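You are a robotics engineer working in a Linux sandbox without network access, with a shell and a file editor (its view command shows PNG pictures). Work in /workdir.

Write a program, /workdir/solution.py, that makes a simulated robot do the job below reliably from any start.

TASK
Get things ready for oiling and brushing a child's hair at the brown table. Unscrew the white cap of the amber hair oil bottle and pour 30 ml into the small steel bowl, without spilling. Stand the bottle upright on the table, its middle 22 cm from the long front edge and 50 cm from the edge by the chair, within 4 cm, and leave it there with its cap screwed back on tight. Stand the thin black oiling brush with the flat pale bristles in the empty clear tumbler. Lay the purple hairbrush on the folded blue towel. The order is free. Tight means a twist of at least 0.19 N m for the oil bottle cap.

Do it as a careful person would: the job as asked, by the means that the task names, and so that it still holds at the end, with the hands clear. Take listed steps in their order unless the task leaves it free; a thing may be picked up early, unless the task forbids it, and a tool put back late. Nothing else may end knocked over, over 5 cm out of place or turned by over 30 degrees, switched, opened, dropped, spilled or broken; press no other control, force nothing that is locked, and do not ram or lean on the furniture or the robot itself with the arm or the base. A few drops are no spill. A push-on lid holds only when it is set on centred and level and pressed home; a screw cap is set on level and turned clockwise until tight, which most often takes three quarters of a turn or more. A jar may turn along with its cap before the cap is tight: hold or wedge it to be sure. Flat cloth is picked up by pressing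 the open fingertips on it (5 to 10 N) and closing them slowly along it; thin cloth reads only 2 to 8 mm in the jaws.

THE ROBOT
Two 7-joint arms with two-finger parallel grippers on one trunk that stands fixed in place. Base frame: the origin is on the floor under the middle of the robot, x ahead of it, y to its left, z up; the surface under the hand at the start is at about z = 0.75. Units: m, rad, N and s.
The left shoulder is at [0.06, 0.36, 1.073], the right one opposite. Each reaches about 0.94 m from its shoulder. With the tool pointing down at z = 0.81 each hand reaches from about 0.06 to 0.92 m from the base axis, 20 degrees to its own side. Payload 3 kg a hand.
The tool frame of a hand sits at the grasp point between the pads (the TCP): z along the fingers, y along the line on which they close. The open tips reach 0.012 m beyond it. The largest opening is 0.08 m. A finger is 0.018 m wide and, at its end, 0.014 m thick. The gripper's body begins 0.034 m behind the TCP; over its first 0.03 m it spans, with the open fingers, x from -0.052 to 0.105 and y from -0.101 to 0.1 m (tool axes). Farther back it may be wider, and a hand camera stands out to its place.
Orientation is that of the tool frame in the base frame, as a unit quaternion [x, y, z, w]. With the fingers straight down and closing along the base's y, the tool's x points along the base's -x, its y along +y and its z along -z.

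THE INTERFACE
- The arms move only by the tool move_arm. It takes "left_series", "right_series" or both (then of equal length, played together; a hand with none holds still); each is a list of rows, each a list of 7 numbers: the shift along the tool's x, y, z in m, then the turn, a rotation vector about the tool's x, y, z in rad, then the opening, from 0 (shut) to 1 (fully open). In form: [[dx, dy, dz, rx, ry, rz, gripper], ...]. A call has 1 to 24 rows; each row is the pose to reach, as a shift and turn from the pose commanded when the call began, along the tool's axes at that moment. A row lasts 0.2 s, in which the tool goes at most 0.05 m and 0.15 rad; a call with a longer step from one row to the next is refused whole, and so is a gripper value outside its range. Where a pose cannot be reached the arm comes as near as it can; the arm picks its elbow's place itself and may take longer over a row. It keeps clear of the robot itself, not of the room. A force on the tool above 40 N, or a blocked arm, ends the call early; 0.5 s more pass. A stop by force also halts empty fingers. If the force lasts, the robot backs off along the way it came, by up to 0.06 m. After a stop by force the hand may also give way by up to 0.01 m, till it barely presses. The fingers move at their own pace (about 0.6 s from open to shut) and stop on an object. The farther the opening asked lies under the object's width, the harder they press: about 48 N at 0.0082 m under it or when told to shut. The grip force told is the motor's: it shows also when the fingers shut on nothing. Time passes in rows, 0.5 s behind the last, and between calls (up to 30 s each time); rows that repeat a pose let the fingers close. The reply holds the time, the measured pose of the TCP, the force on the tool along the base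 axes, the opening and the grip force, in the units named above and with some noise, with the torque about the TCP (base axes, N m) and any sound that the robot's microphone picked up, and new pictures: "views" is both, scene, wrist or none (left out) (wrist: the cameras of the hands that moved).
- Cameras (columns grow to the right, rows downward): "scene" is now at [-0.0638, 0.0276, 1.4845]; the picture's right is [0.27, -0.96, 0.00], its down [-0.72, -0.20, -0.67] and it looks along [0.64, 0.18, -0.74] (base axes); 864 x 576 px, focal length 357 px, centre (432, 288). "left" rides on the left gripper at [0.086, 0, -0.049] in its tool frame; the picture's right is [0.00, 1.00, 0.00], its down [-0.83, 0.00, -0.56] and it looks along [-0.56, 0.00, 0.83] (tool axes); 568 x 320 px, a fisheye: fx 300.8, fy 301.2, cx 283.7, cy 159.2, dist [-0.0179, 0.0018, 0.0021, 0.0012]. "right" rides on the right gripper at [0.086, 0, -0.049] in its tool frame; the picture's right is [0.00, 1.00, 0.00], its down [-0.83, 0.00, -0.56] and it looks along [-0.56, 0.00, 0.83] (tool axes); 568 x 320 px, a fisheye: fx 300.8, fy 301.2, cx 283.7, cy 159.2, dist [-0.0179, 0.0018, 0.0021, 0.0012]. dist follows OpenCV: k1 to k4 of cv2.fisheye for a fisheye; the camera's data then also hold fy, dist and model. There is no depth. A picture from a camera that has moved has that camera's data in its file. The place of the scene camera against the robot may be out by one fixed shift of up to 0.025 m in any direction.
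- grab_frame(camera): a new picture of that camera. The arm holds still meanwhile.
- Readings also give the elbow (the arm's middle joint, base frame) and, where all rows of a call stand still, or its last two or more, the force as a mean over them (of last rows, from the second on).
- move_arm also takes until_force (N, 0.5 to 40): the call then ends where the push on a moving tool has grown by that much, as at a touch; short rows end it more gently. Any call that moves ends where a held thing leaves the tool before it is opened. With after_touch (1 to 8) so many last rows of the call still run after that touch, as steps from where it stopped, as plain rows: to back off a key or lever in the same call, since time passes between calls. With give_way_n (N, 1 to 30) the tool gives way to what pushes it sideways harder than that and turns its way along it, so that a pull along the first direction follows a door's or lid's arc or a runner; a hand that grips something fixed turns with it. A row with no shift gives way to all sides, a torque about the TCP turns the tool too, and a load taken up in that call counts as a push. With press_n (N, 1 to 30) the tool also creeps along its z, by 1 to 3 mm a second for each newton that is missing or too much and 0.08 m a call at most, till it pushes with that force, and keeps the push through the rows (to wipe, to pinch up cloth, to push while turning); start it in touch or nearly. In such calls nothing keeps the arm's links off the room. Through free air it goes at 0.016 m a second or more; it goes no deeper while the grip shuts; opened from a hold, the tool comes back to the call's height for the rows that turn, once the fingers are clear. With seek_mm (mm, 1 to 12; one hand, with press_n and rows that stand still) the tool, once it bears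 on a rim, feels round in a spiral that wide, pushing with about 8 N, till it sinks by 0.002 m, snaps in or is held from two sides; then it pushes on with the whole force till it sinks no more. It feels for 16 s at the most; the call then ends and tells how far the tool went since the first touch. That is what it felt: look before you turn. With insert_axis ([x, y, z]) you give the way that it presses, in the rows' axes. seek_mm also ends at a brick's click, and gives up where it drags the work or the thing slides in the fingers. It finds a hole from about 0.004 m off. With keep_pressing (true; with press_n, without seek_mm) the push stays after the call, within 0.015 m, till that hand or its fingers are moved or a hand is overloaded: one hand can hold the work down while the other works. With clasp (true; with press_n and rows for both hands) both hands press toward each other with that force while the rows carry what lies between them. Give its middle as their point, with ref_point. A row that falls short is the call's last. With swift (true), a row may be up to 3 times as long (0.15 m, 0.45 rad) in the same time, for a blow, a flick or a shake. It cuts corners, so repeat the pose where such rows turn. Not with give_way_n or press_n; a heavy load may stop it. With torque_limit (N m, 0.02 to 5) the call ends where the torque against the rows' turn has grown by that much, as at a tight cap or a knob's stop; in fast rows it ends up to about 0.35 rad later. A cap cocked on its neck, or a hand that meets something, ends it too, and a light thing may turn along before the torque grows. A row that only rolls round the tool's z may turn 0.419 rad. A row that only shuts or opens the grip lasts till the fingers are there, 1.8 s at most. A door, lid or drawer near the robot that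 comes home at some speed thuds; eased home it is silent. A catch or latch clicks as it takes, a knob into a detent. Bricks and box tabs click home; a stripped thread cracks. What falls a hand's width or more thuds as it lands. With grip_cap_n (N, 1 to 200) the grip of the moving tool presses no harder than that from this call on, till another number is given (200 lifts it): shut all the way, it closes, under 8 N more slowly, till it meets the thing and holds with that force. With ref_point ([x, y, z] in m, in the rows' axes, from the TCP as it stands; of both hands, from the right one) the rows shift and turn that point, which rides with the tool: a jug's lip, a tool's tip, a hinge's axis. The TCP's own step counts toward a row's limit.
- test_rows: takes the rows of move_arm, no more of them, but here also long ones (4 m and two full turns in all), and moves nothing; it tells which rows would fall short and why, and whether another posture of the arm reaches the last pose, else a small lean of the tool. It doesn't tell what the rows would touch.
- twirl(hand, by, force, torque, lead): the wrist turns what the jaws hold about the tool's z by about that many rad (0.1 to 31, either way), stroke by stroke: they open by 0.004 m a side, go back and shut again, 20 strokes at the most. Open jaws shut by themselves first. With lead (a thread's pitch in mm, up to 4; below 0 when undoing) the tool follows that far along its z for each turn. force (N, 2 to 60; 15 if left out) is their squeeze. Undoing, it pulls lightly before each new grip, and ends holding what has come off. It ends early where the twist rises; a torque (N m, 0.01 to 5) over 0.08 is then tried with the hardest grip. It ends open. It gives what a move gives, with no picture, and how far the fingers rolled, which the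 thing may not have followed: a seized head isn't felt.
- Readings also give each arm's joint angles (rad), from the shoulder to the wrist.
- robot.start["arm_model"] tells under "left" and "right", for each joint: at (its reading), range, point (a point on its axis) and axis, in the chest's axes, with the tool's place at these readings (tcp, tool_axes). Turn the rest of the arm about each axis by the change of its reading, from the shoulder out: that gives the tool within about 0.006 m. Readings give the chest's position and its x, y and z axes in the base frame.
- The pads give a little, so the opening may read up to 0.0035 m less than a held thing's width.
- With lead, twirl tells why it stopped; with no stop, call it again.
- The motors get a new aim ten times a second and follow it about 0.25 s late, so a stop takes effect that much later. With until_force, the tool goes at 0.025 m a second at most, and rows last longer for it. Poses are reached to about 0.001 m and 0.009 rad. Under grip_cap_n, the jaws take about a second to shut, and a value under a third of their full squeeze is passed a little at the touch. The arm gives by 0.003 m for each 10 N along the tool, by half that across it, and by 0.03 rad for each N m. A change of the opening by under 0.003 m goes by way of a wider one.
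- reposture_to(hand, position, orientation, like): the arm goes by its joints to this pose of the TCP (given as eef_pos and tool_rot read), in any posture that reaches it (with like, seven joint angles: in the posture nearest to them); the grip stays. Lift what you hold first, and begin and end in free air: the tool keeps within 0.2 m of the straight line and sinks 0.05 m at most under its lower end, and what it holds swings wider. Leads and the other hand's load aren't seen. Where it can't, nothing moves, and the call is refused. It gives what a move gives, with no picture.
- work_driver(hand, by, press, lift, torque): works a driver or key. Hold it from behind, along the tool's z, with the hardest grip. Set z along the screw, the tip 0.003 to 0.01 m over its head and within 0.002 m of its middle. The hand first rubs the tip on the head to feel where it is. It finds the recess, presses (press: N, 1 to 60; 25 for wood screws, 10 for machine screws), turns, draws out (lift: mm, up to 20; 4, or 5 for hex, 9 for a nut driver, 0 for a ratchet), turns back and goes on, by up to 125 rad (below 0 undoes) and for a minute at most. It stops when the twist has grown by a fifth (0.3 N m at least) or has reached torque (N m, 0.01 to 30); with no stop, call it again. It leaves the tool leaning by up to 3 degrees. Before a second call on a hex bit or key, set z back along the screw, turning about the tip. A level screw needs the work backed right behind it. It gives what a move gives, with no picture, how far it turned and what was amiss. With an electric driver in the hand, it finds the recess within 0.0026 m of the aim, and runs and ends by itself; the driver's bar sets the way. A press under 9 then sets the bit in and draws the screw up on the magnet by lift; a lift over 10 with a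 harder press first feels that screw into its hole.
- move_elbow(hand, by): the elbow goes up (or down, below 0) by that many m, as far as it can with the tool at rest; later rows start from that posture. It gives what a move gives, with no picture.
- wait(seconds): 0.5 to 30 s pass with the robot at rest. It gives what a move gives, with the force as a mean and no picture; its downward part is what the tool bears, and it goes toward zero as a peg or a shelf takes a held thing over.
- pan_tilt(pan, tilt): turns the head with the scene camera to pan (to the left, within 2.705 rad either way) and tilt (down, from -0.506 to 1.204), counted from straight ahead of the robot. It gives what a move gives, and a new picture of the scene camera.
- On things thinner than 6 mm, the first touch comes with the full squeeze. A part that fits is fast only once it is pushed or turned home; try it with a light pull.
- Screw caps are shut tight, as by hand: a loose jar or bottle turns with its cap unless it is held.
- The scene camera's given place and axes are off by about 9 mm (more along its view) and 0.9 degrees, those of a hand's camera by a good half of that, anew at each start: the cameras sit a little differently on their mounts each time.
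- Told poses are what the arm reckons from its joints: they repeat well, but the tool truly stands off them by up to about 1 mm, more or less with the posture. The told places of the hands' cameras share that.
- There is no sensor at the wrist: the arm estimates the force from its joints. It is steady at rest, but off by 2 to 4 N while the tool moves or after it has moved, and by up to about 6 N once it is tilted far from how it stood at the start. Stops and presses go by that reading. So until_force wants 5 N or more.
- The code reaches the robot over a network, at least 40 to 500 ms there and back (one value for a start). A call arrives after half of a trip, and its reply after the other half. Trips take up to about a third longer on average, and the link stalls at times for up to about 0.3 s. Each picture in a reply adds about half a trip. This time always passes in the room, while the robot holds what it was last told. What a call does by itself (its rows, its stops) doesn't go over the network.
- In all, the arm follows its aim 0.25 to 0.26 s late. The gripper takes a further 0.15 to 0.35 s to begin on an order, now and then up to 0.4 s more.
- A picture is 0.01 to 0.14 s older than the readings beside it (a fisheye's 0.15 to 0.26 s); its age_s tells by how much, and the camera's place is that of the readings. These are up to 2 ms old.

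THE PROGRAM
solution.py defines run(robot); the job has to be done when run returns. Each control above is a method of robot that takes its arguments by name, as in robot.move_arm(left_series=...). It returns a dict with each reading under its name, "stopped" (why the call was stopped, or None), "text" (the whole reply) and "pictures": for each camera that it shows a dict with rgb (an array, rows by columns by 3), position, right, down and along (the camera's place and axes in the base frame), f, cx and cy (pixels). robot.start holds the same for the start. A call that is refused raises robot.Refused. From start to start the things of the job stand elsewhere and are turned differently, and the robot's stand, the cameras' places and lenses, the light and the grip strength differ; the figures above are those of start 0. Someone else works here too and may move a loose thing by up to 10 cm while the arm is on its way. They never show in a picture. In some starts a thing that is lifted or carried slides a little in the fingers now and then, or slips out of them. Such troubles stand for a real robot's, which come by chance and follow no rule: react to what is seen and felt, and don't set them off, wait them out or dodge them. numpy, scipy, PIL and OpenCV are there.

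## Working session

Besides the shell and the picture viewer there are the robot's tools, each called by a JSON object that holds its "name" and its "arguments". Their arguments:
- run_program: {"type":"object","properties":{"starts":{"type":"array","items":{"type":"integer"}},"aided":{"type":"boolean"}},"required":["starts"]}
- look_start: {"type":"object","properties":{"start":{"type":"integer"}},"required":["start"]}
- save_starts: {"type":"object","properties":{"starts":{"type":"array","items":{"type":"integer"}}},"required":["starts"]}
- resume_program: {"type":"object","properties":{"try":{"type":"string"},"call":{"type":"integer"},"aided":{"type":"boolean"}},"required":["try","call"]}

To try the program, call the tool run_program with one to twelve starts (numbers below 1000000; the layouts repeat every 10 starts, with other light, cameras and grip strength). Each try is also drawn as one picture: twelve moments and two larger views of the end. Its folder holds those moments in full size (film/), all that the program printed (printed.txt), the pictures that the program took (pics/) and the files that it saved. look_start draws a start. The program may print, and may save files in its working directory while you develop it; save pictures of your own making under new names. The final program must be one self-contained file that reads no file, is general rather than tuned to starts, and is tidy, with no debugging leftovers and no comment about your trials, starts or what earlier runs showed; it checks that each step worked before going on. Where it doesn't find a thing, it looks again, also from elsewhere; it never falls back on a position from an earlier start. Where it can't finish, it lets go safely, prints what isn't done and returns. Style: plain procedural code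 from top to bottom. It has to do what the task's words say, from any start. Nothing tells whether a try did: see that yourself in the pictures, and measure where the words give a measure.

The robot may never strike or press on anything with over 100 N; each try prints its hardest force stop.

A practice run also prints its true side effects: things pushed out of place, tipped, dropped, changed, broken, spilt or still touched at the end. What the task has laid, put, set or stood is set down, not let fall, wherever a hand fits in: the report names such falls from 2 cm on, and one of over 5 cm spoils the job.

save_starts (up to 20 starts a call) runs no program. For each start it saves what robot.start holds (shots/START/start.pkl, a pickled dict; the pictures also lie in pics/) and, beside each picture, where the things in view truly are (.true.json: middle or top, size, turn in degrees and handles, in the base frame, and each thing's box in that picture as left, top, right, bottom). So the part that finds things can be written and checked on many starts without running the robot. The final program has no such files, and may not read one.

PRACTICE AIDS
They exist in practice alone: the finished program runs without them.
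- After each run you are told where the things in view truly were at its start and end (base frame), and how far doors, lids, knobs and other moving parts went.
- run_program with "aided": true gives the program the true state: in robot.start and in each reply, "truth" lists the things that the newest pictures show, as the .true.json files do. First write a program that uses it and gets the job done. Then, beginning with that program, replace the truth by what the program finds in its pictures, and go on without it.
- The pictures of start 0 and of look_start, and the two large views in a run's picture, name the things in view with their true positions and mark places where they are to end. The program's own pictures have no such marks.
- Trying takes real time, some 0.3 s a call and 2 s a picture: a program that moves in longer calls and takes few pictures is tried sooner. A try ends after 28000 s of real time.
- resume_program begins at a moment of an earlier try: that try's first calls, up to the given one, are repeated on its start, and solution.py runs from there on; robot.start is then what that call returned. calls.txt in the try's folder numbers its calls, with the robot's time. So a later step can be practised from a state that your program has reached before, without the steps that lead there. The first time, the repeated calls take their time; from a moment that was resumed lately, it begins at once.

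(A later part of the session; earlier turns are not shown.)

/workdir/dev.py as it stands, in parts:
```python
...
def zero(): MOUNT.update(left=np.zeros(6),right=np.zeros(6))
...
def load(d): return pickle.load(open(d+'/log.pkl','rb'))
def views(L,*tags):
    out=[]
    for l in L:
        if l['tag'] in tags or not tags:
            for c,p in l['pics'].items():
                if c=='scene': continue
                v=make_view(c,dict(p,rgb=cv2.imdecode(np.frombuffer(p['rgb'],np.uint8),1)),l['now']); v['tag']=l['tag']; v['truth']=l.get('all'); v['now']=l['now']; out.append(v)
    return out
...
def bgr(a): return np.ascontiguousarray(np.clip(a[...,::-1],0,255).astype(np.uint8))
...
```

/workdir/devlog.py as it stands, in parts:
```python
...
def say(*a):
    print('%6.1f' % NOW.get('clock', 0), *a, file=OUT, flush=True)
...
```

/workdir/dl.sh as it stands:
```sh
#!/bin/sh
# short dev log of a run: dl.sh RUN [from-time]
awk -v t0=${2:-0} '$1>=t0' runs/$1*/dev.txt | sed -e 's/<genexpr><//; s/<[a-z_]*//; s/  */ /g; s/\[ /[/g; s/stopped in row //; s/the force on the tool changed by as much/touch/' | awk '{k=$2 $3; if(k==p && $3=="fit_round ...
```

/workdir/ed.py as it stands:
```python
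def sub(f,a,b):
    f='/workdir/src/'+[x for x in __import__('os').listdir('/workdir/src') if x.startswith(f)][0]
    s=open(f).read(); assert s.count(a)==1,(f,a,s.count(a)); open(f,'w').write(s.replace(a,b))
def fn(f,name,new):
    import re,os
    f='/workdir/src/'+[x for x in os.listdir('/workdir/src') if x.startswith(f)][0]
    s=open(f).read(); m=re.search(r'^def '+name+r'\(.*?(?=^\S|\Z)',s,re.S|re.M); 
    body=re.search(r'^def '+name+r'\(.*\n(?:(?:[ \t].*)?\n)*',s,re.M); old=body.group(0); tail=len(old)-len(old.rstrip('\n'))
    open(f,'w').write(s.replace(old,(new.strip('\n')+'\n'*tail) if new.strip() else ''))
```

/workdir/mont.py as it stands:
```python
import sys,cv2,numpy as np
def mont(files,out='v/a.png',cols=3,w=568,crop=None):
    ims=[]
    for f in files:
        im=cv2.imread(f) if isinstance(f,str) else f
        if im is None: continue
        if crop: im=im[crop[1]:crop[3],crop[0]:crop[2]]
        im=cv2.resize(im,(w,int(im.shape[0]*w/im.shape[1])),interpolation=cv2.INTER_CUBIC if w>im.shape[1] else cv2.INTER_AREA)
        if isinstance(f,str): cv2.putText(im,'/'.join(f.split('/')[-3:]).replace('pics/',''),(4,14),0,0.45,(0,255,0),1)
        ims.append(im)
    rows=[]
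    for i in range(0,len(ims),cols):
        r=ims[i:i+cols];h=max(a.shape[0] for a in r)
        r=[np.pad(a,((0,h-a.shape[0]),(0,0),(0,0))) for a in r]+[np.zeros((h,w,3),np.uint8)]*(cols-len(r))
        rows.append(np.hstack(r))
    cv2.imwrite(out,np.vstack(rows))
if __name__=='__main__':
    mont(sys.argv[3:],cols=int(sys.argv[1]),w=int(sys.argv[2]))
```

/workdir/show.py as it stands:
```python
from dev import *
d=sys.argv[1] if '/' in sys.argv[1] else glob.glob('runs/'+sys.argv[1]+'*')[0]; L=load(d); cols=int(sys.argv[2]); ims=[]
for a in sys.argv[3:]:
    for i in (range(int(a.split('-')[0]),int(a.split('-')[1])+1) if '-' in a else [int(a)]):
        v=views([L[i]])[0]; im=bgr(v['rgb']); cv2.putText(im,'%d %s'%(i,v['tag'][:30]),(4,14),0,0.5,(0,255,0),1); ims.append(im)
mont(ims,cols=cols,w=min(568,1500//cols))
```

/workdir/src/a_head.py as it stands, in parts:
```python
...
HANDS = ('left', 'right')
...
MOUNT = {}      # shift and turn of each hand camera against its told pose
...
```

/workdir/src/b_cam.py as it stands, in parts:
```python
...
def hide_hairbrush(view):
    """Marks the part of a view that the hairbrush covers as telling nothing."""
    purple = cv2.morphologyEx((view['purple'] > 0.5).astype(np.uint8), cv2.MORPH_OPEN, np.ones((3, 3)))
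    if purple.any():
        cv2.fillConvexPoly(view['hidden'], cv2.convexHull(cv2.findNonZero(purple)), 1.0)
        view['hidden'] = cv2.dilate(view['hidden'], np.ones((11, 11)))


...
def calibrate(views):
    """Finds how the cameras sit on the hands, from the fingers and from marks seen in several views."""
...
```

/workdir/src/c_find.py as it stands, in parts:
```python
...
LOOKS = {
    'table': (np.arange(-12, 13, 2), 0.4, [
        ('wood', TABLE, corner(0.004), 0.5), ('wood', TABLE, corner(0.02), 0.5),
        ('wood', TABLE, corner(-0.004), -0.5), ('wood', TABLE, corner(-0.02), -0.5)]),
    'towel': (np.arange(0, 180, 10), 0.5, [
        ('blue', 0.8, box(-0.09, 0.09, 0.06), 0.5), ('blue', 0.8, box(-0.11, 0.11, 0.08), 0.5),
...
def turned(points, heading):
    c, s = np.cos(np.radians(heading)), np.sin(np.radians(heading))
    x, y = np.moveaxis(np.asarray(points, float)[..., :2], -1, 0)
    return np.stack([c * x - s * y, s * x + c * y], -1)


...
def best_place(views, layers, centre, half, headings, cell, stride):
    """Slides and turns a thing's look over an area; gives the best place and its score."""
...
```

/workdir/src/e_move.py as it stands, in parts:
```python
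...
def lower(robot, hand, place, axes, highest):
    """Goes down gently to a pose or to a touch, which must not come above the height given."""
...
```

{"name": "run_program", "arguments": {"starts": [1,2,3], "aided": true}}

```text
start 1: the program ran to its end; ended at 2378 s after 1223 calls; force stops 0; side effects: none; picture: runs/015_start1/film.png
truly, at the start (base frame, m): hair oil bottle middle [0.511, -0.009, 0.811], turned -91.0 degrees; steel oil bowl middle [0.499, -0.317, 0.769], turned 163.0 degrees; table front strip top [0.428, 0.14, 0.75], turned -90.0 degrees; oiling brush middle [0.377, -0.275, 0.754], turned 94.0 degrees; tumbler middle [0.707, 0.116, 0.799], turned 169.0 degrees; hairbrush middle [0.363, 0.013, 0.77], turned 91.0 degrees; folded hand towel middle [0.402, 0.295, 0.777], turned 103.0 degrees; oil bottle cap middle [0.511, -0.009, 0.869], turned -91.0 degrees; charging plug middle [0.624, 0.245, 0.753], turned 141.0 degrees; hair piece middle [0.61, -0.325, 0.753], its own corners [[0.591, -0.185, 0.753], [0.571, -0.425, 0.753], [0.643, -0.465, 0.753], [0.629, -0.185, 0.753]], 100% lying open; phone middle [0.696, 0.352, 0.754], turned 141.0 degrees; folded notice middle [0.624, 0.443, 0.765], its own corners [[0.54, 0.408, 0.75], [0.56, 0.392, 0.807], [0.661, 0.516, 0.807], [0.641, 0.532, 0.75]], 53% lying open; hair band middle [0.675, -0.203, 0.752]
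truly, at the end (base frame, m): hair oil bottle middle [0.528, 0.013, 0.811], turned -80.0 degrees; steel oil bowl middle [0.499, -0.317, 0.769], turned 163.0 degrees; table front strip top [0.428, 0.14, 0.75], turned -90.0 degrees; oiling brush middle [0.704, 0.142, 0.833], turned -85.0 degrees; tumbler middle [0.706, 0.116, 0.799], turned 169.0 degrees; hairbrush middle [0.417, 0.321, 0.825], turned 101.0 degrees; folded hand towel middle [0.402, 0.295, 0.777], turned 103.0 degrees; folded notice middle [0.624, 0.443, 0.765], its own corners [[0.54, 0.408, 0.75], [0.56, 0.392, 0.807], [0.661, 0.516, 0.807], [0.641, 0.532, 0.75]], 53% lying open; hair piece middle [0.61, -0.325, 0.753], its own corners [[0.591, -0.185, 0.753], [0.571, -0.425, 0.753], [0.643, -0.465, 0.753], [0.629, -0.185, 0.753]], 100% lying open; charging plug middle [0.624, 0.245, 0.753], turned 141.0 degrees; phone middle [0.696, 0.352, 0.754], turned 141.0 degrees; oil bottle cap middle [0.461, 0.153, 0.761], turned -27.0 degrees
truly, parts that move: pin box lid turns from 0 (shut) to 115 (open) degrees: -0 at the start, -0 to -0 on the way, -0 at the end; section clip jaw turns from 0 (shut) to 26 (open) degrees: -0 at the start, -0 to -0 on the way, -0 at the end; card wallet flap turns from 0 (shut) to 170 (open) degrees: -0 at the start, -0 to -0 on the way, -0 at the end; orange hair clip jaw turns from 0 (shut) to 26 (open) degrees: -0 at the start, -0 to -0 on the way, -0 at the end; trinket box lid turns from 0 (shut) to 105 (open) degrees: -0 at the start, -0 to -0 on the way, -0 at the end; radio tuning knob turns from 0 (shut) to 270 (open) degrees: 0 at the start, 0 to 0 on the way, 0 at the end; radio volume knob turns from 0 (shut) to 270 (open) degrees: 0 at the start, 0 to 0 on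 the way, 0 at the end; sticker booklet cover turns from 0 (shut) to 180 (open) degrees: -0 at the start, -0 to -0 on the way, -0 at the end
Trouble: the towel does not stay in its place
Trouble: stopped in row 8 (left hand): the held thing left the tool; the commanded pose is now the measured one
Trouble: the cap is no longer to be seen
Trouble: the cap is not to be seen
Trouble: the cap is not to be seen
Trouble: the cap is not to be seen
Trouble: the bottle is still open
Trouble: the cap is not to be seen
Trouble: the cap is not to be seen
Trouble: the cap is not to be seen
Trouble: the cap is not to be seen
Trouble while letting go: the bottle is still open
Trouble: the towel does not stay in its place
Trouble: the cap is not to be seen
Trouble: the cap is not to be seen
Trouble: the cap is not to be seen
Trouble: the cap is not to be seen
Trouble: the bottle is still open
Trouble: the cap is not to be seen
Trouble: the cap is not to be seen
Trouble: the cap is not to be seen
Trouble: the cap is not to be seen
Trouble while letting go: the bottle is still open
Trouble: the cap is not to be seen
Trouble: the cap is not to be seen
Trouble: the cap is not to be seen
Trouble: the cap is not to be seen
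Trouble: the bottle is still open
Trouble: the cap is not to be seen
Trouble: the cap is not to be seen
Trouble: the cap is not to be seen
Trouble: the cap is not to be seen
Trouble while letting go: the bottle is still open
Trouble: the cap is not to be seen
Trouble: the cap is not to be seen
Trouble: the cap is not to be seen
Trouble: the cap is not to be seen
Trouble: the bottle is still open
Trouble: the cap is not to be seen
Trouble: the cap is not to be seen
Trouble: the cap is not to be seen
Trouble: the cap is not to be seen
Trouble while letting go: the bottle is still open
Trouble: the cap is not to be seen
Trouble: the cap is not to be seen
Trouble: the cap is not to be seen
Trouble: the cap is not to be seen
Trouble: the bottle is still open
Trouble: the cap is not to be seen
Trouble: the cap is not to be seen
Trouble: the cap is not to be seen
Trouble: the cap is not to be seen
Trouble while letting go: the bottle is still open
Trouble: stopped in row 3 (left hand): the held thing left the tool; the commanded pose is now the measured one
Not done: the cap is not screwed on; the bottle is not on its place

start 2: the program ran to its end; ended at 496 s after 295 calls; force stops 0; side effects: none; picture: runs/015_start2/film.png
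truly, at the start (base frame, m): hair oil bottle middle [0.479, 0.001, 0.811], turned 0.0 degrees; steel oil bowl middle [0.371, -0.232, 0.769], turned 168.0 degrees; table front strip top [0.428, 0.09, 0.75], turned -90.0 degrees; oiling brush middle [0.447, -0.378, 0.754], turned 172.0 degrees; tumbler middle [0.753, 0.027, 0.796], turned -13.0 degrees; hairbrush middle [0.381, -0.05, 0.77], turned -90.0 degrees; folded hand towel middle [0.393, 0.339, 0.777], turned 88.0 degrees; charging plug middle [0.624, 0.195, 0.753], turned 141.0 degrees; hair piece middle [0.61, -0.375, 0.753], its own corners [[0.591, -0.235, 0.753], [0.571, -0.475, 0.753], [0.643, -0.515, 0.753], [0.629, -0.235, 0.753]], 100% lying open; phone middle [0.696, 0.303, 0.754], turned 141.0 degrees; oil bottle cap middle [0.479, 0.001, 0.869], turned 0.0 degrees; hair band crimp middle [0.675, -0.269, 0.753], turned -90.0 degrees; hair band middle [0.675, -0.252, 0.752]; folded notice middle [0.623, 0.394, 0.765], its own corners [[0.54, 0.358, 0.75], [0.56, 0.342, 0.807], [0.661, 0.466, 0.807], [0.641, 0.483, 0.75]], 53% lying open; charging cable middle [0.801, 0.077, 0.762]; pin box lid middle [0.778, -0.257, 0.774], turned to -0.0 degrees (shut 0.0, open 115.0)
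truly, at the end (base frame, m): hair oil bottle middle [0.518, -0.036, 0.811], turned -2.0 degrees; steel oil bowl middle [0.371, -0.232, 0.769], turned 168.0 degrees; table front strip top [0.428, 0.09, 0.75], turned -90.0 degrees; oiling brush middle [0.754, 0.05, 0.832], turned -92.0 degrees; tumbler middle [0.753, 0.027, 0.796], turned -13.0 degrees; hairbrush middle [0.404, 0.343, 0.825], turned -91.0 degrees; folded hand towel middle [0.393, 0.339, 0.777], turned 88.0 degrees; folded notice middle [0.623, 0.394, 0.765], its own corners [[0.54, 0.358, 0.75], [0.56, 0.342, 0.807], [0.661, 0.466, 0.807], [0.641, 0.483, 0.75]], 53% lying open; hair piece middle [0.61, -0.375, 0.753], its own corners [[0.591, -0.235, 0.753], [0.571, -0.475, 0.753], [0.643, -0.515, 0.753], [0.629, -0.235, 0.753]], 100% lying open; phone middle [0.696, 0.303, 0.754], turned 141.0 degrees; hair band middle [0.675, -0.252, 0.752]; charging plug middle [0.624, 0.195, 0.753], turned 141.0 degrees
truly, parts that move: pin box lid turns from 0 (shut) to 115 (open) degrees: -0 at the start, -0 to -0 on the way, -0 at the end; orange hair clip jaw turns from 0 (shut) to 26 (open) degrees: -0 at the start, -0 to -0 on the way, -0 at the end; section clip jaw turns from 0 (shut) to 26 (open) degrees: -0 at the start, -0 to -0 on the way, -0 at the end; card wallet flap turns from 0 (shut) to 170 (open) degrees: -0 at the start, -0 to -0 on the way, -0 at the end; trinket box lid turns from 0 (shut) to 105 (open) degrees: -0 at the start, -0 to -0 on the way, -0 at the end; radio tuning knob turns from 0 (shut) to 270 (open) degrees: 0 at the start, 0 to 0 on the way, 0 at the end; steel hair clip jaw turns from 0 (shut) to 26 (open) degrees: -0 at the start, -0 to -0 on the way, -0 at the end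; sticker booklet cover turns from 0 (shut) to 180 (open) degrees: -0 at the start, -0 to -0 on the way, -0 at the end
Trouble: there is no clear way to the hairbrush
All done.

start 3: the program ran to its end; ended at 480 s after 368 calls; force stops 0; side effects: none; picture: runs/015_start3/film.png
truly, at the start (base frame, m): hair oil bottle middle [0.576, 0.044, 0.811], turned 103.0 degrees; steel oil bowl middle [0.549, -0.13, 0.769], turned 165.0 degrees; table front strip top [0.478, 0.09, 0.75], turned -90.0 degrees; oiling brush middle [0.409, -0.309, 0.754], turned 35.0 degrees; tumbler middle [0.78, 0.08, 0.798], turned -133.0 degrees; hairbrush middle [0.431, -0.05, 0.77], turned -90.0 degrees; folded hand towel middle [0.476, 0.184, 0.777], turned -2.0 degrees; oil bottle cap middle [0.576, 0.044, 0.869], turned 103.0 degrees; hair piece middle [0.66, -0.375, 0.753], its own corners [[0.641, -0.235, 0.753], [0.621, -0.475, 0.753], [0.693, -0.515, 0.753], [0.679, -0.235, 0.753]], 100% lying open; charging plug middle [0.674, 0.195, 0.753], turned 141.0 degrees; hair band middle [0.725, -0.253, 0.752]; pin box lid middle [0.828, -0.258, 0.774], turned to -0.0 degrees (shut 0.0, open 115.0); talc bottle cap middle [0.972, -0.253, 0.889], turned -36.0 degrees; phone middle [0.746, 0.302, 0.754], turned 141.0 degrees; folded notice middle [0.674, 0.393, 0.765], its own corners [[0.59, 0.358, 0.75], [0.61, 0.342, 0.807], [0.711, 0.466, 0.807], [0.691, 0.482, 0.75]], 53% lying open; pin box middle [0.828, -0.257, 0.76], turned -34.0 degrees
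truly, at the end (base frame, m): hair oil bottle middle [0.576, 0.044, 0.811], turned 103.0 degrees; steel oil bowl middle [0.549, -0.13, 0.769], turned 165.0 degrees; table front strip top [0.478, 0.09, 0.75], turned -90.0 degrees; oiling brush middle [0.409, -0.309, 0.754], turned 35.0 degrees; tumbler middle [0.78, 0.08, 0.798], turned -133.0 degrees; hairbrush middle [0.431, -0.051, 0.77], turned -90.0 degrees; folded hand towel middle [0.476, 0.184, 0.777], turned -2.0 degrees; hair piece middle [0.66, -0.375, 0.753], its own corners [[0.641, -0.235, 0.753], [0.621, -0.475, 0.753], [0.693, -0.515, 0.753], [0.679, -0.235, 0.753]], 100% lying open; oil bottle cap middle [0.576, 0.044, 0.869], turned 103.0 degrees
truly, parts that move: pin box lid turns from 0 (shut) to 115 (open) degrees: -0 at the start, -0 to -0 on the way, -0 at the end; orange hair clip jaw turns from 0 (shut) to 26 (open) degrees: -0 at the start, -0 to -0 on the way, -0 at the end; section clip jaw turns from 0 (shut) to 26 (open) degrees: -0 at the start, -0 to -0 on the way, -0 at the end; card wallet flap turns from 0 (shut) to 170 (open) degrees: -0 at the start, -0 to -0 on the way, -0 at the end; radio tuning knob turns from 0 (shut) to 270 (open) degrees: 0 at the start, 0 to 0 on the way, 0 at the end
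Trouble: there is no clear way to the towel
Trouble while letting go: the left hand did not get to its goal
Trouble: the left hand did not get to its goal
Trouble while letting go: the left hand did not get to its goal
Trouble: the left hand did not get to its goal
Trouble while letting go: the left hand did not get to its goal
Trouble: the left hand did not get to its goal
Trouble while letting go: the left hand did not get to its goal
Trouble: the left hand did not get to its goal
Trouble while letting go: the left hand did not get to its goal
Trouble: the left hand did not get to its goal
Trouble while letting go: the left hand did not get to its goal
Trouble: the left hand did not get to its goal
Trouble while letting go: the left hand did not get to its goal
Trouble: the left hand did not get to its goal
Trouble while letting go: the left hand did not get to its goal
Trouble: the left hand did not get to its goal
Trouble while letting go: the left hand did not get to its goal
Trouble: the left hand did not get to its goal
Trouble while letting go: the left hand did not get to its goal
Trouble: the left hand did not get to its goal
Trouble while letting go: the left hand did not get to its goal
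Trouble: the left hand did not get to its goal
Trouble while letting go: the left hand did not get to its goal
Trouble: the left hand did not get to its goal
Trouble while letting go: the left hand did not get to its goal
Trouble: the left hand did not get to its goal
Trouble while letting go: the left hand did not get to its goal
Trouble: the left hand did not get to its goal
Trouble while letting go: the left hand did not get to its goal
Trouble: the left hand did not get to its goal
Trouble while letting go: the left hand did not get to its goal
Trouble: the left hand did not get to its goal
Trouble while letting go: the left hand did not get to its goal
Trouble: the left hand did not get to its goal
Trouble while letting go: the left hand did not get to its goal
Not done: the hairbrush is not on the towel; the oiling brush is not in the tumbler; the oil is not poured; the bottle is not on its place
```

```bash
cd /workdir; cat >> devlog.py <<'E'
_print = print
def print(*a, **k):
    if 'file' in k or 'done' in str(a[0]).lower(): _print(*a, **k)
    else: say('PRINT', *a)
E
./dl.sh 015_start1 | awk '$1<560' | grep -i "towel\|trouble\|cap\|hairbrush\|still\|dark" | grep -v "match find \(towel\|hairbrush\)" | head -70; echo; ./dl.sh 015_start3 | grep -v "match find"| head -14; grep -i "towel\|still\|dark\|bare" runs/015_start2/dev.txt | cut -c1-140
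```

```text
 27.4 #9 choose pick_up the hairbrush ('left', -0.05, 0) of 10 
 52.6 #10 match look_again hairbrush [0.364 0.015 91. ] 0.78 err [1. 2.] 0 
 55.0 #11 match look_again hairbrush [0.364 0.015 91. ] 0.88 err [1. 2.] 0 
 66.4 #11 choose carry_hairbrush the towel 0 of 2 
 71.4 #12 match look_again towel [0.446 0.3 11.6667] 0.72 err [44. 5.] -91 
 71.4 #12 choose carry_hairbrush the towel 0 of 2 
 76.9 #13 match look_again towel [0.42 0.262 105. ] 0.74 err [18. -33.] 2 
 76.9 #13 choose carry_hairbrush the towel 0 of 2 
 82.3 #14 match look_again towel [0.444 0.304 6.6667] 0.69 err [42. 9.] -96 
 82.3 #14 choose carry_hairbrush the towel 0 of 2 
 87.1 #15 match look_again towel [0.394 0.262 105. ] 0.64 err [-8. -33.] 2 
 87.1 TROUBLE the towel does not stay in its place
 207.9 #30 match still_there tumbler [0.708 0.121 0. ] 0.57 err [1. 5.] -169 
 207.9 #30 still_there carry_oiling_brush True 
 231.8 #31 darkened stand_oiling_brush 0.333 
 318.3 STOP unscrew_cap it has come off its thread and is still held ['rolled: -5.428'] [0.4896, -0.0202, 1.0465] [0.4881, -0.0144, 0.9468]
 327.9 STOP put_cap_down 8 (left hand): the held thing left the tool; the comman [] [0.4991, 0.1392, 1.0886] [0.488, -0.0142, 0.9468]
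 403.9 #67 choose heading_at the cap 60 of 13 
 408.0 #68 match look_again cap [0.441 0.103 0. ] 0.31 err [-20. -50.] 27 
 436.6 #73 match find cap [0.623 0.246 0. ] 0.60 err [162. 93.] 27 
 465.7 #78 match find cap [0.623 0.245 0. ] 0.62 err [162. 92.] 27 
 494.8 #83 match find cap [0.624 0.246 0. ] 0.58 err [163. 93.] 27 
 494.8 TROUBLE the bottle is still open
 523.7 #88 match find cap [0.623 0.246 0. ] 0.58 err [162. 93.] 27 
 552.7 #93 match find cap [0.623 0.246 0. ] 0.59 err [162. 93.] 27 

 31.3 #9 calibrate survey True {'left': array([-0.0023, -0.0009, -0.0004, 0.0001, 0.0029, 0.0098]), 'right': array([0.0026, 0.0021, 0.0036, -0.0062, 0
 31.3 #9 choose pick_up the hairbrush ('left', -0.05, 0) of 4 
 54.3 #10 match look_again hairbrush [0.431 -0.051 270. ] 0.78 err [-0. -1.] 0 
 56.8 #11 match look_again hairbrush [0.431 -0.051 271. ] 0.87 err [-0. -1.] 1 
 63.9 #11 lower pick_up False z 0.7641 aim 0.7640 
 65.7 #11 set_grip pick_up left 0.00 -> 0.0264 37.6N 
 69.2 TROUBLE there is no clear way to the towel
 83.2 #11 lower put_back False z 0.7643 aim 0.7621 
 111.2 TROUBLE the left hand did not get to its goal
 134.4 TROUBLE the left hand did not get to its goal
 157.5 TROUBLE the left hand did not get to its goal
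 182.2 TROUBLE the left hand did not get to its goal
 205.4 TROUBLE the left hand did not get to its goal
 228.8 TROUBLE the left hand did not get to its goal
  25.1 #9 match <genexpr><find towel [ 0.398   0.338  88.3333] 0.71 err [ 5. -1.] 0 
  73.4 #19 match <genexpr><find towel [ 0.398   0.34   88.3333] 0.72 err [5. 1.] 0 
 139.9 #24 match still_there<carry_oiling_brush tumbler [0.754 0.028 0.   ] 0.70 err [1. 1.] 13 
 139.9 #24 still_there carry_oiling_brush<stand_oiling_brush True 
 163.4 #25 darkened stand_oiling_brush 0.242 
 243.5 STOP unscrew_cap<open_and_pour it has come off its thread and is still held ['rolled: -5.428'] [0.4903, -0.0186, 1.044] [0.4884, -0.0
 256.2 #32 bare_spot put_cap_down<open_and_pour [0.515 0.07 ] 
 470.3 #80 choose carry_hairbrush<lay_hairbrush the towel 0 of 2 
 474.6 #81 match <genexpr><look_again towel [ 0.402   0.344  83.3333] 0.70 err [9. 5.] -5 
 478.6 #82 match still_there<carry_hairbrush towel [ 0.4     0.342  88.3333] 0.55 err [7. 3.] 0 
 478.6 #82 still_there carry_hairbrush<lay_hairbrush True 
 491.4 #84 match <genexpr><look_again towel [ 0.4    0.342 85.   ] 0.62 err [7. 3.] -3 
 495.6 END {'cameras', 'tumbler', 'oil', 'bottle', 'hairbrush', 'towel', 'bowl', 'oiling brush', 'cap'}
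```

```bash
cd /workdir; python3 show.py 015_start1 4 12 13 14 15 68 69 70 71; cp v/a.png v/b.png; python3 - <<'E'
from dev import *
L=load('runs/015_start1'); print(L[70]['all']['oil bottle cap'], [l['tag'][:8] for l in L[36:42]])
E
tail -n +1 runs/015_start3/calls.txt | sed -n '36,75p' | cut -c1-170
```

```text
{'name': 'oil bottle cap', 'centre': [0.461, 0.153, 0.761], 'size': [0.025, 0.024, 0.022], 'yaw': -27.0, 'tilt': 180, 'foot_top_z': [0.75, 0.771]} ['close_vi', 'close_vi', 'close_vi', 'close_vi', 'look_aga', 'look_aga']
36 85.6 s move_arm
37 87.2 s move_arm
38 88.2 s move_arm
39 89.2 s reposture_to
40 91.0 s move_arm
41 93.3 s move_arm
42 95.4 s move_arm
43 96.4 s move_arm
44 97.3 s move_arm
45 98.3 s move_arm
46 99.4 s move_arm
47 100.4 s move_arm
48 101.4 s move_arm
49 102.4 s move_arm
50 103.9 s move_arm
51 104.9 s move_arm
52 106.0 s move_arm
53 107.0 s move_arm
54 108.2 s move_arm
55 109.2 s move_arm
56 110.2 s move_arm
57 111.2 s move_arm
58 113.0 s move_arm
59 114.9 s move_arm
60 115.9 s reposture_to
61 117.7 s move_arm
62 118.7 s move_arm
63 119.7 s move_arm
64 120.7 s move_arm
65 121.7 s move_arm
66 122.7 s move_arm
67 123.7 s move_arm
68 124.7 s move_arm
69 125.7 s move_arm
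70 127.2 s move_arm
71 128.2 s move_arm
72 129.2 s move_arm
73 130.2 s move_arm
74 131.3 s move_arm
75 132.3 s move_arm
```

View /workdir/v/b.png

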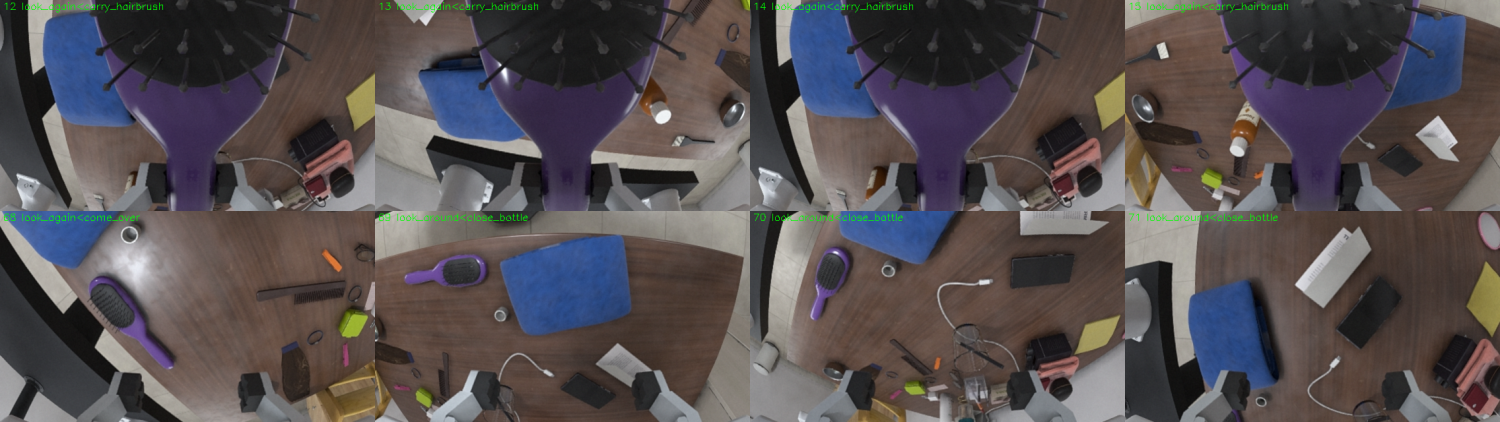

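```bash
cd /workdir; python3 - <<'E'
from dev import *
L=load('runs/015_start3')
for l in L[8:20]: n=l['now']; print(l['tag'][:12],list(l['pics']),n['clock'],n['left_eef_pos'],n['left_joint angles'],n['right_joint angles'][:4])
E
grep -i "towel" runs/015_start1/dev.txt | grep "still\|look_again" | tail -8 | cut -c1-150; grep -n "PRINT\|TROUBLE" runs/015_start3/dev.txt | head -4
```

```text
look_around< ['left'] 21.7 [0.6997, 0.1007, 1.0794] [0.503, 0.625, -0.051, 1.131, -0.251, 1.597, -0.918] [0.216, -0.194, -0.051, 2.302]
look_around< ['right'] 21.7 [0.6997, 0.1007, 1.0794] [0.503, 0.625, -0.051, 1.131, -0.251, 1.597, -0.918] [0.216, -0.194, -0.051, 2.302]
look_again<p ['left'] 54.3 [0.4315, 0.0006, 0.9346] [-1.012, -0.546, 1.756, 2.283, 0.724, 0.883, 1.833] [-0.515, -0.522, 0.325, 2.487]
look_again<p ['left'] 56.8 [0.4305, -0.0341, 0.8533] [-1.243, -0.698, 2.065, 2.192, 0.906, 0.805, 1.784] [-0.515, -0.522, 0.323, 2.487]
 737.6 #119 match <genexpr><look_again towel [ 0.446   0.3    11.6667] 0.69 err [44.  5.] -91 
 743.0 #120 match <genexpr><look_again towel [  0.42    0.262 105.   ] 0.74 err [ 18. -33.] 2 
 748.4 #121 match <genexpr><look_again towel [0.446 0.304 5.   ] 0.69 err [44.  9.] -98 
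 753.2 #122 match <genexpr><look_again towel [  0.396   0.26  105.   ] 0.64 err [ -6. -35.] 2 
1217.0 #192 match <genexpr><look_again towel [ 0.446  0.3   10.   ] 0.69 err [44.  5.] -93 
1219.4 #193 match <genexpr><look_again towel [0.444 0.312 5.   ] 0.70 err [42. 17.] -98 
1224.1 #194 match still_there<carry_hairbrush towel [  0.402    0.332  103.3333] 0.47 err [-0. 37.] 0 
1237.7 #196 match <genexpr><look_again towel [  0.41     0.3    101.6667] 0.65 err [8. 5.] -1 
16:  69.2 TROUBLE there is no clear way to the towel
18: 111.2 TROUBLE the left hand did not get to its goal
19: 134.4 TROUBLE the left hand did not get to its goal
20: 157.5 TROUBLE the left hand did not get to its goal
```

View /workdir/runs/015_start3/film.png

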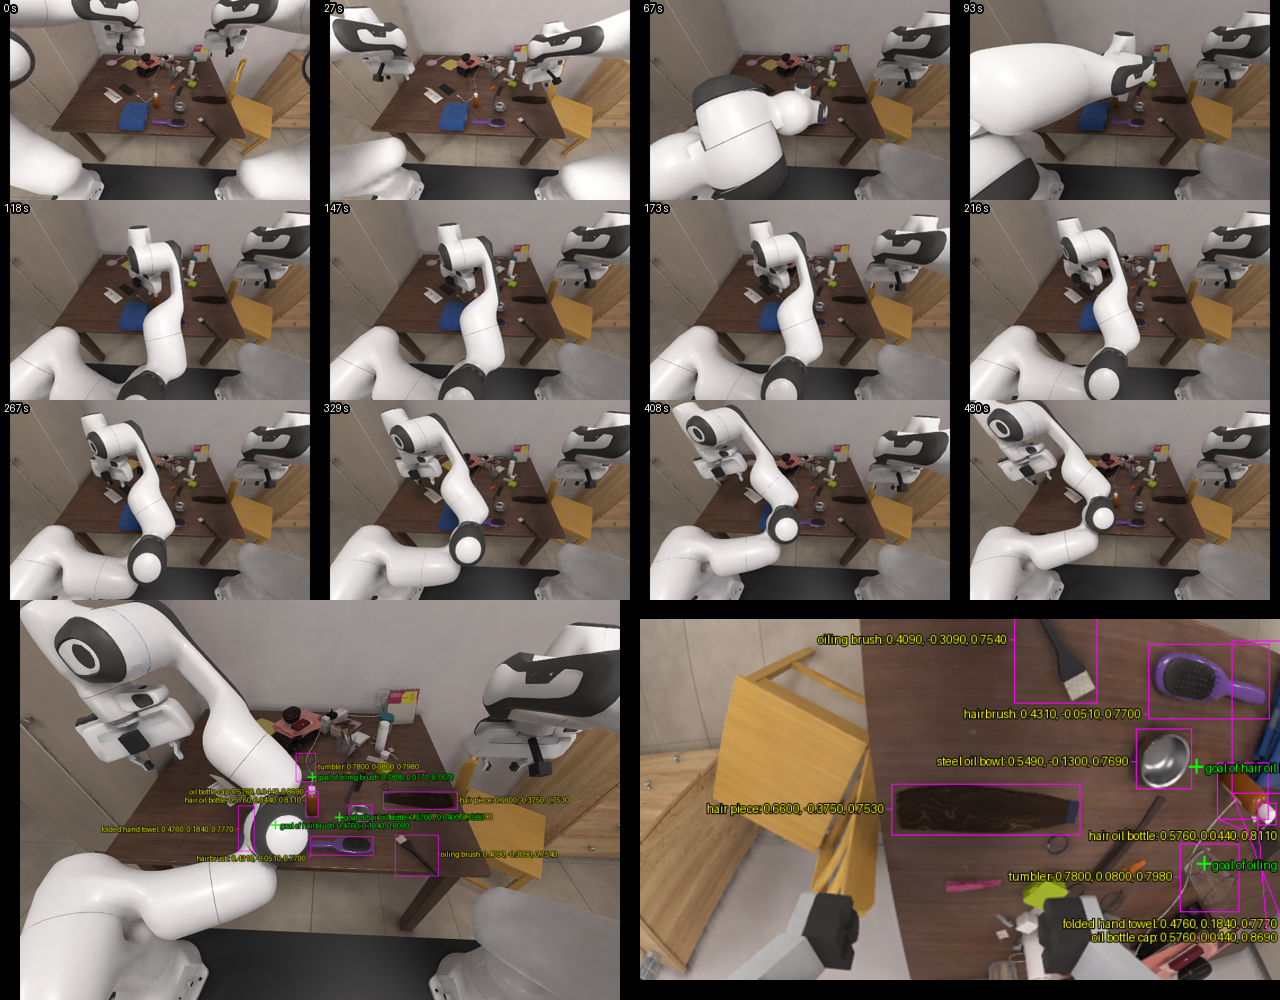

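```bash
cd /workdir
python3 - <<'E'
from dev import *
ims=[]
for d,i,t in (('runs/015_start1',194,(0.402,0.295,103)),('runs/015_start2',82,(0.393,0.339,88))):
    L=load(d); zero(); calibrate(views(L[:10])); np.save(d+'/mount.npy',np.array([MOUNT[h] for h in HANDS]))
    v=views([L[i]])[0]; hide_hairbrush(v); t=np.array(t)
    print(d,v['tcp'])
    for a in (-0.1,-0.05,0,0.05,0.1):
        print(a,[round(float(best_place([v],LOOKS['towel'][2],t[:2]+turned((a,b),t[2]),0.012,t[2]+np.array([-4,0,4]),0.002,1)[1]),2) for b in (-0.1,-0.05,0,0.05,0.1)])
    ims.append(bgr(v['rgb']*(1-0.5*v['hidden'][...,None])))
cv2.imwrite('v/a.png',np.hstack(ims))
E
grep -n " 32[0-9]\.[0-9] s\| 33[0-9]\.[0-9] s" runs/015_start1/calls.txt
```

```text
runs/015_start1 [0.4267 0.2745 0.8703]
-0.1 [-0.24, -0.02, 0.36, -0.05, 0.01]
-0.05 [-0.35, -0.09, 0.4, -0.08, -0.02]
0 [-0.37, -0.09, 0.38, -0.23, -0.18]
0.05 [-0.25, 0.05, 0.44, -0.04, -0.0]
0.1 [-0.23, -0.1, 0.28, -0.05, -0.08]
runs/015_start2 [0.4028 0.3935 0.8702]
-0.1 [-0.09, -0.06, 0.27, -0.01, -0.08]
-0.05 [-0.03, -0.0, 0.41, 0.03, 0.0]
0 [0.06, 0.22, 0.55, 0.25, 0.07]
0.05 [-0.21, -0.07, 0.28, -0.07, -0.18]
0.1 [-0.11, 0.08, 0.42, 0.08, -0.01]
143:143 320.3 s move_arm
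144:144 325.8 s move_arm
145:145 327.9 s move_arm
146:146 330.9 s move_arm
147:147 331.8 s move_arm
148:148 335.0 s move_arm
149:149 335.9 s move_arm
150:150 338.2 s move_arm
151:151 338.4 s test_rows
```

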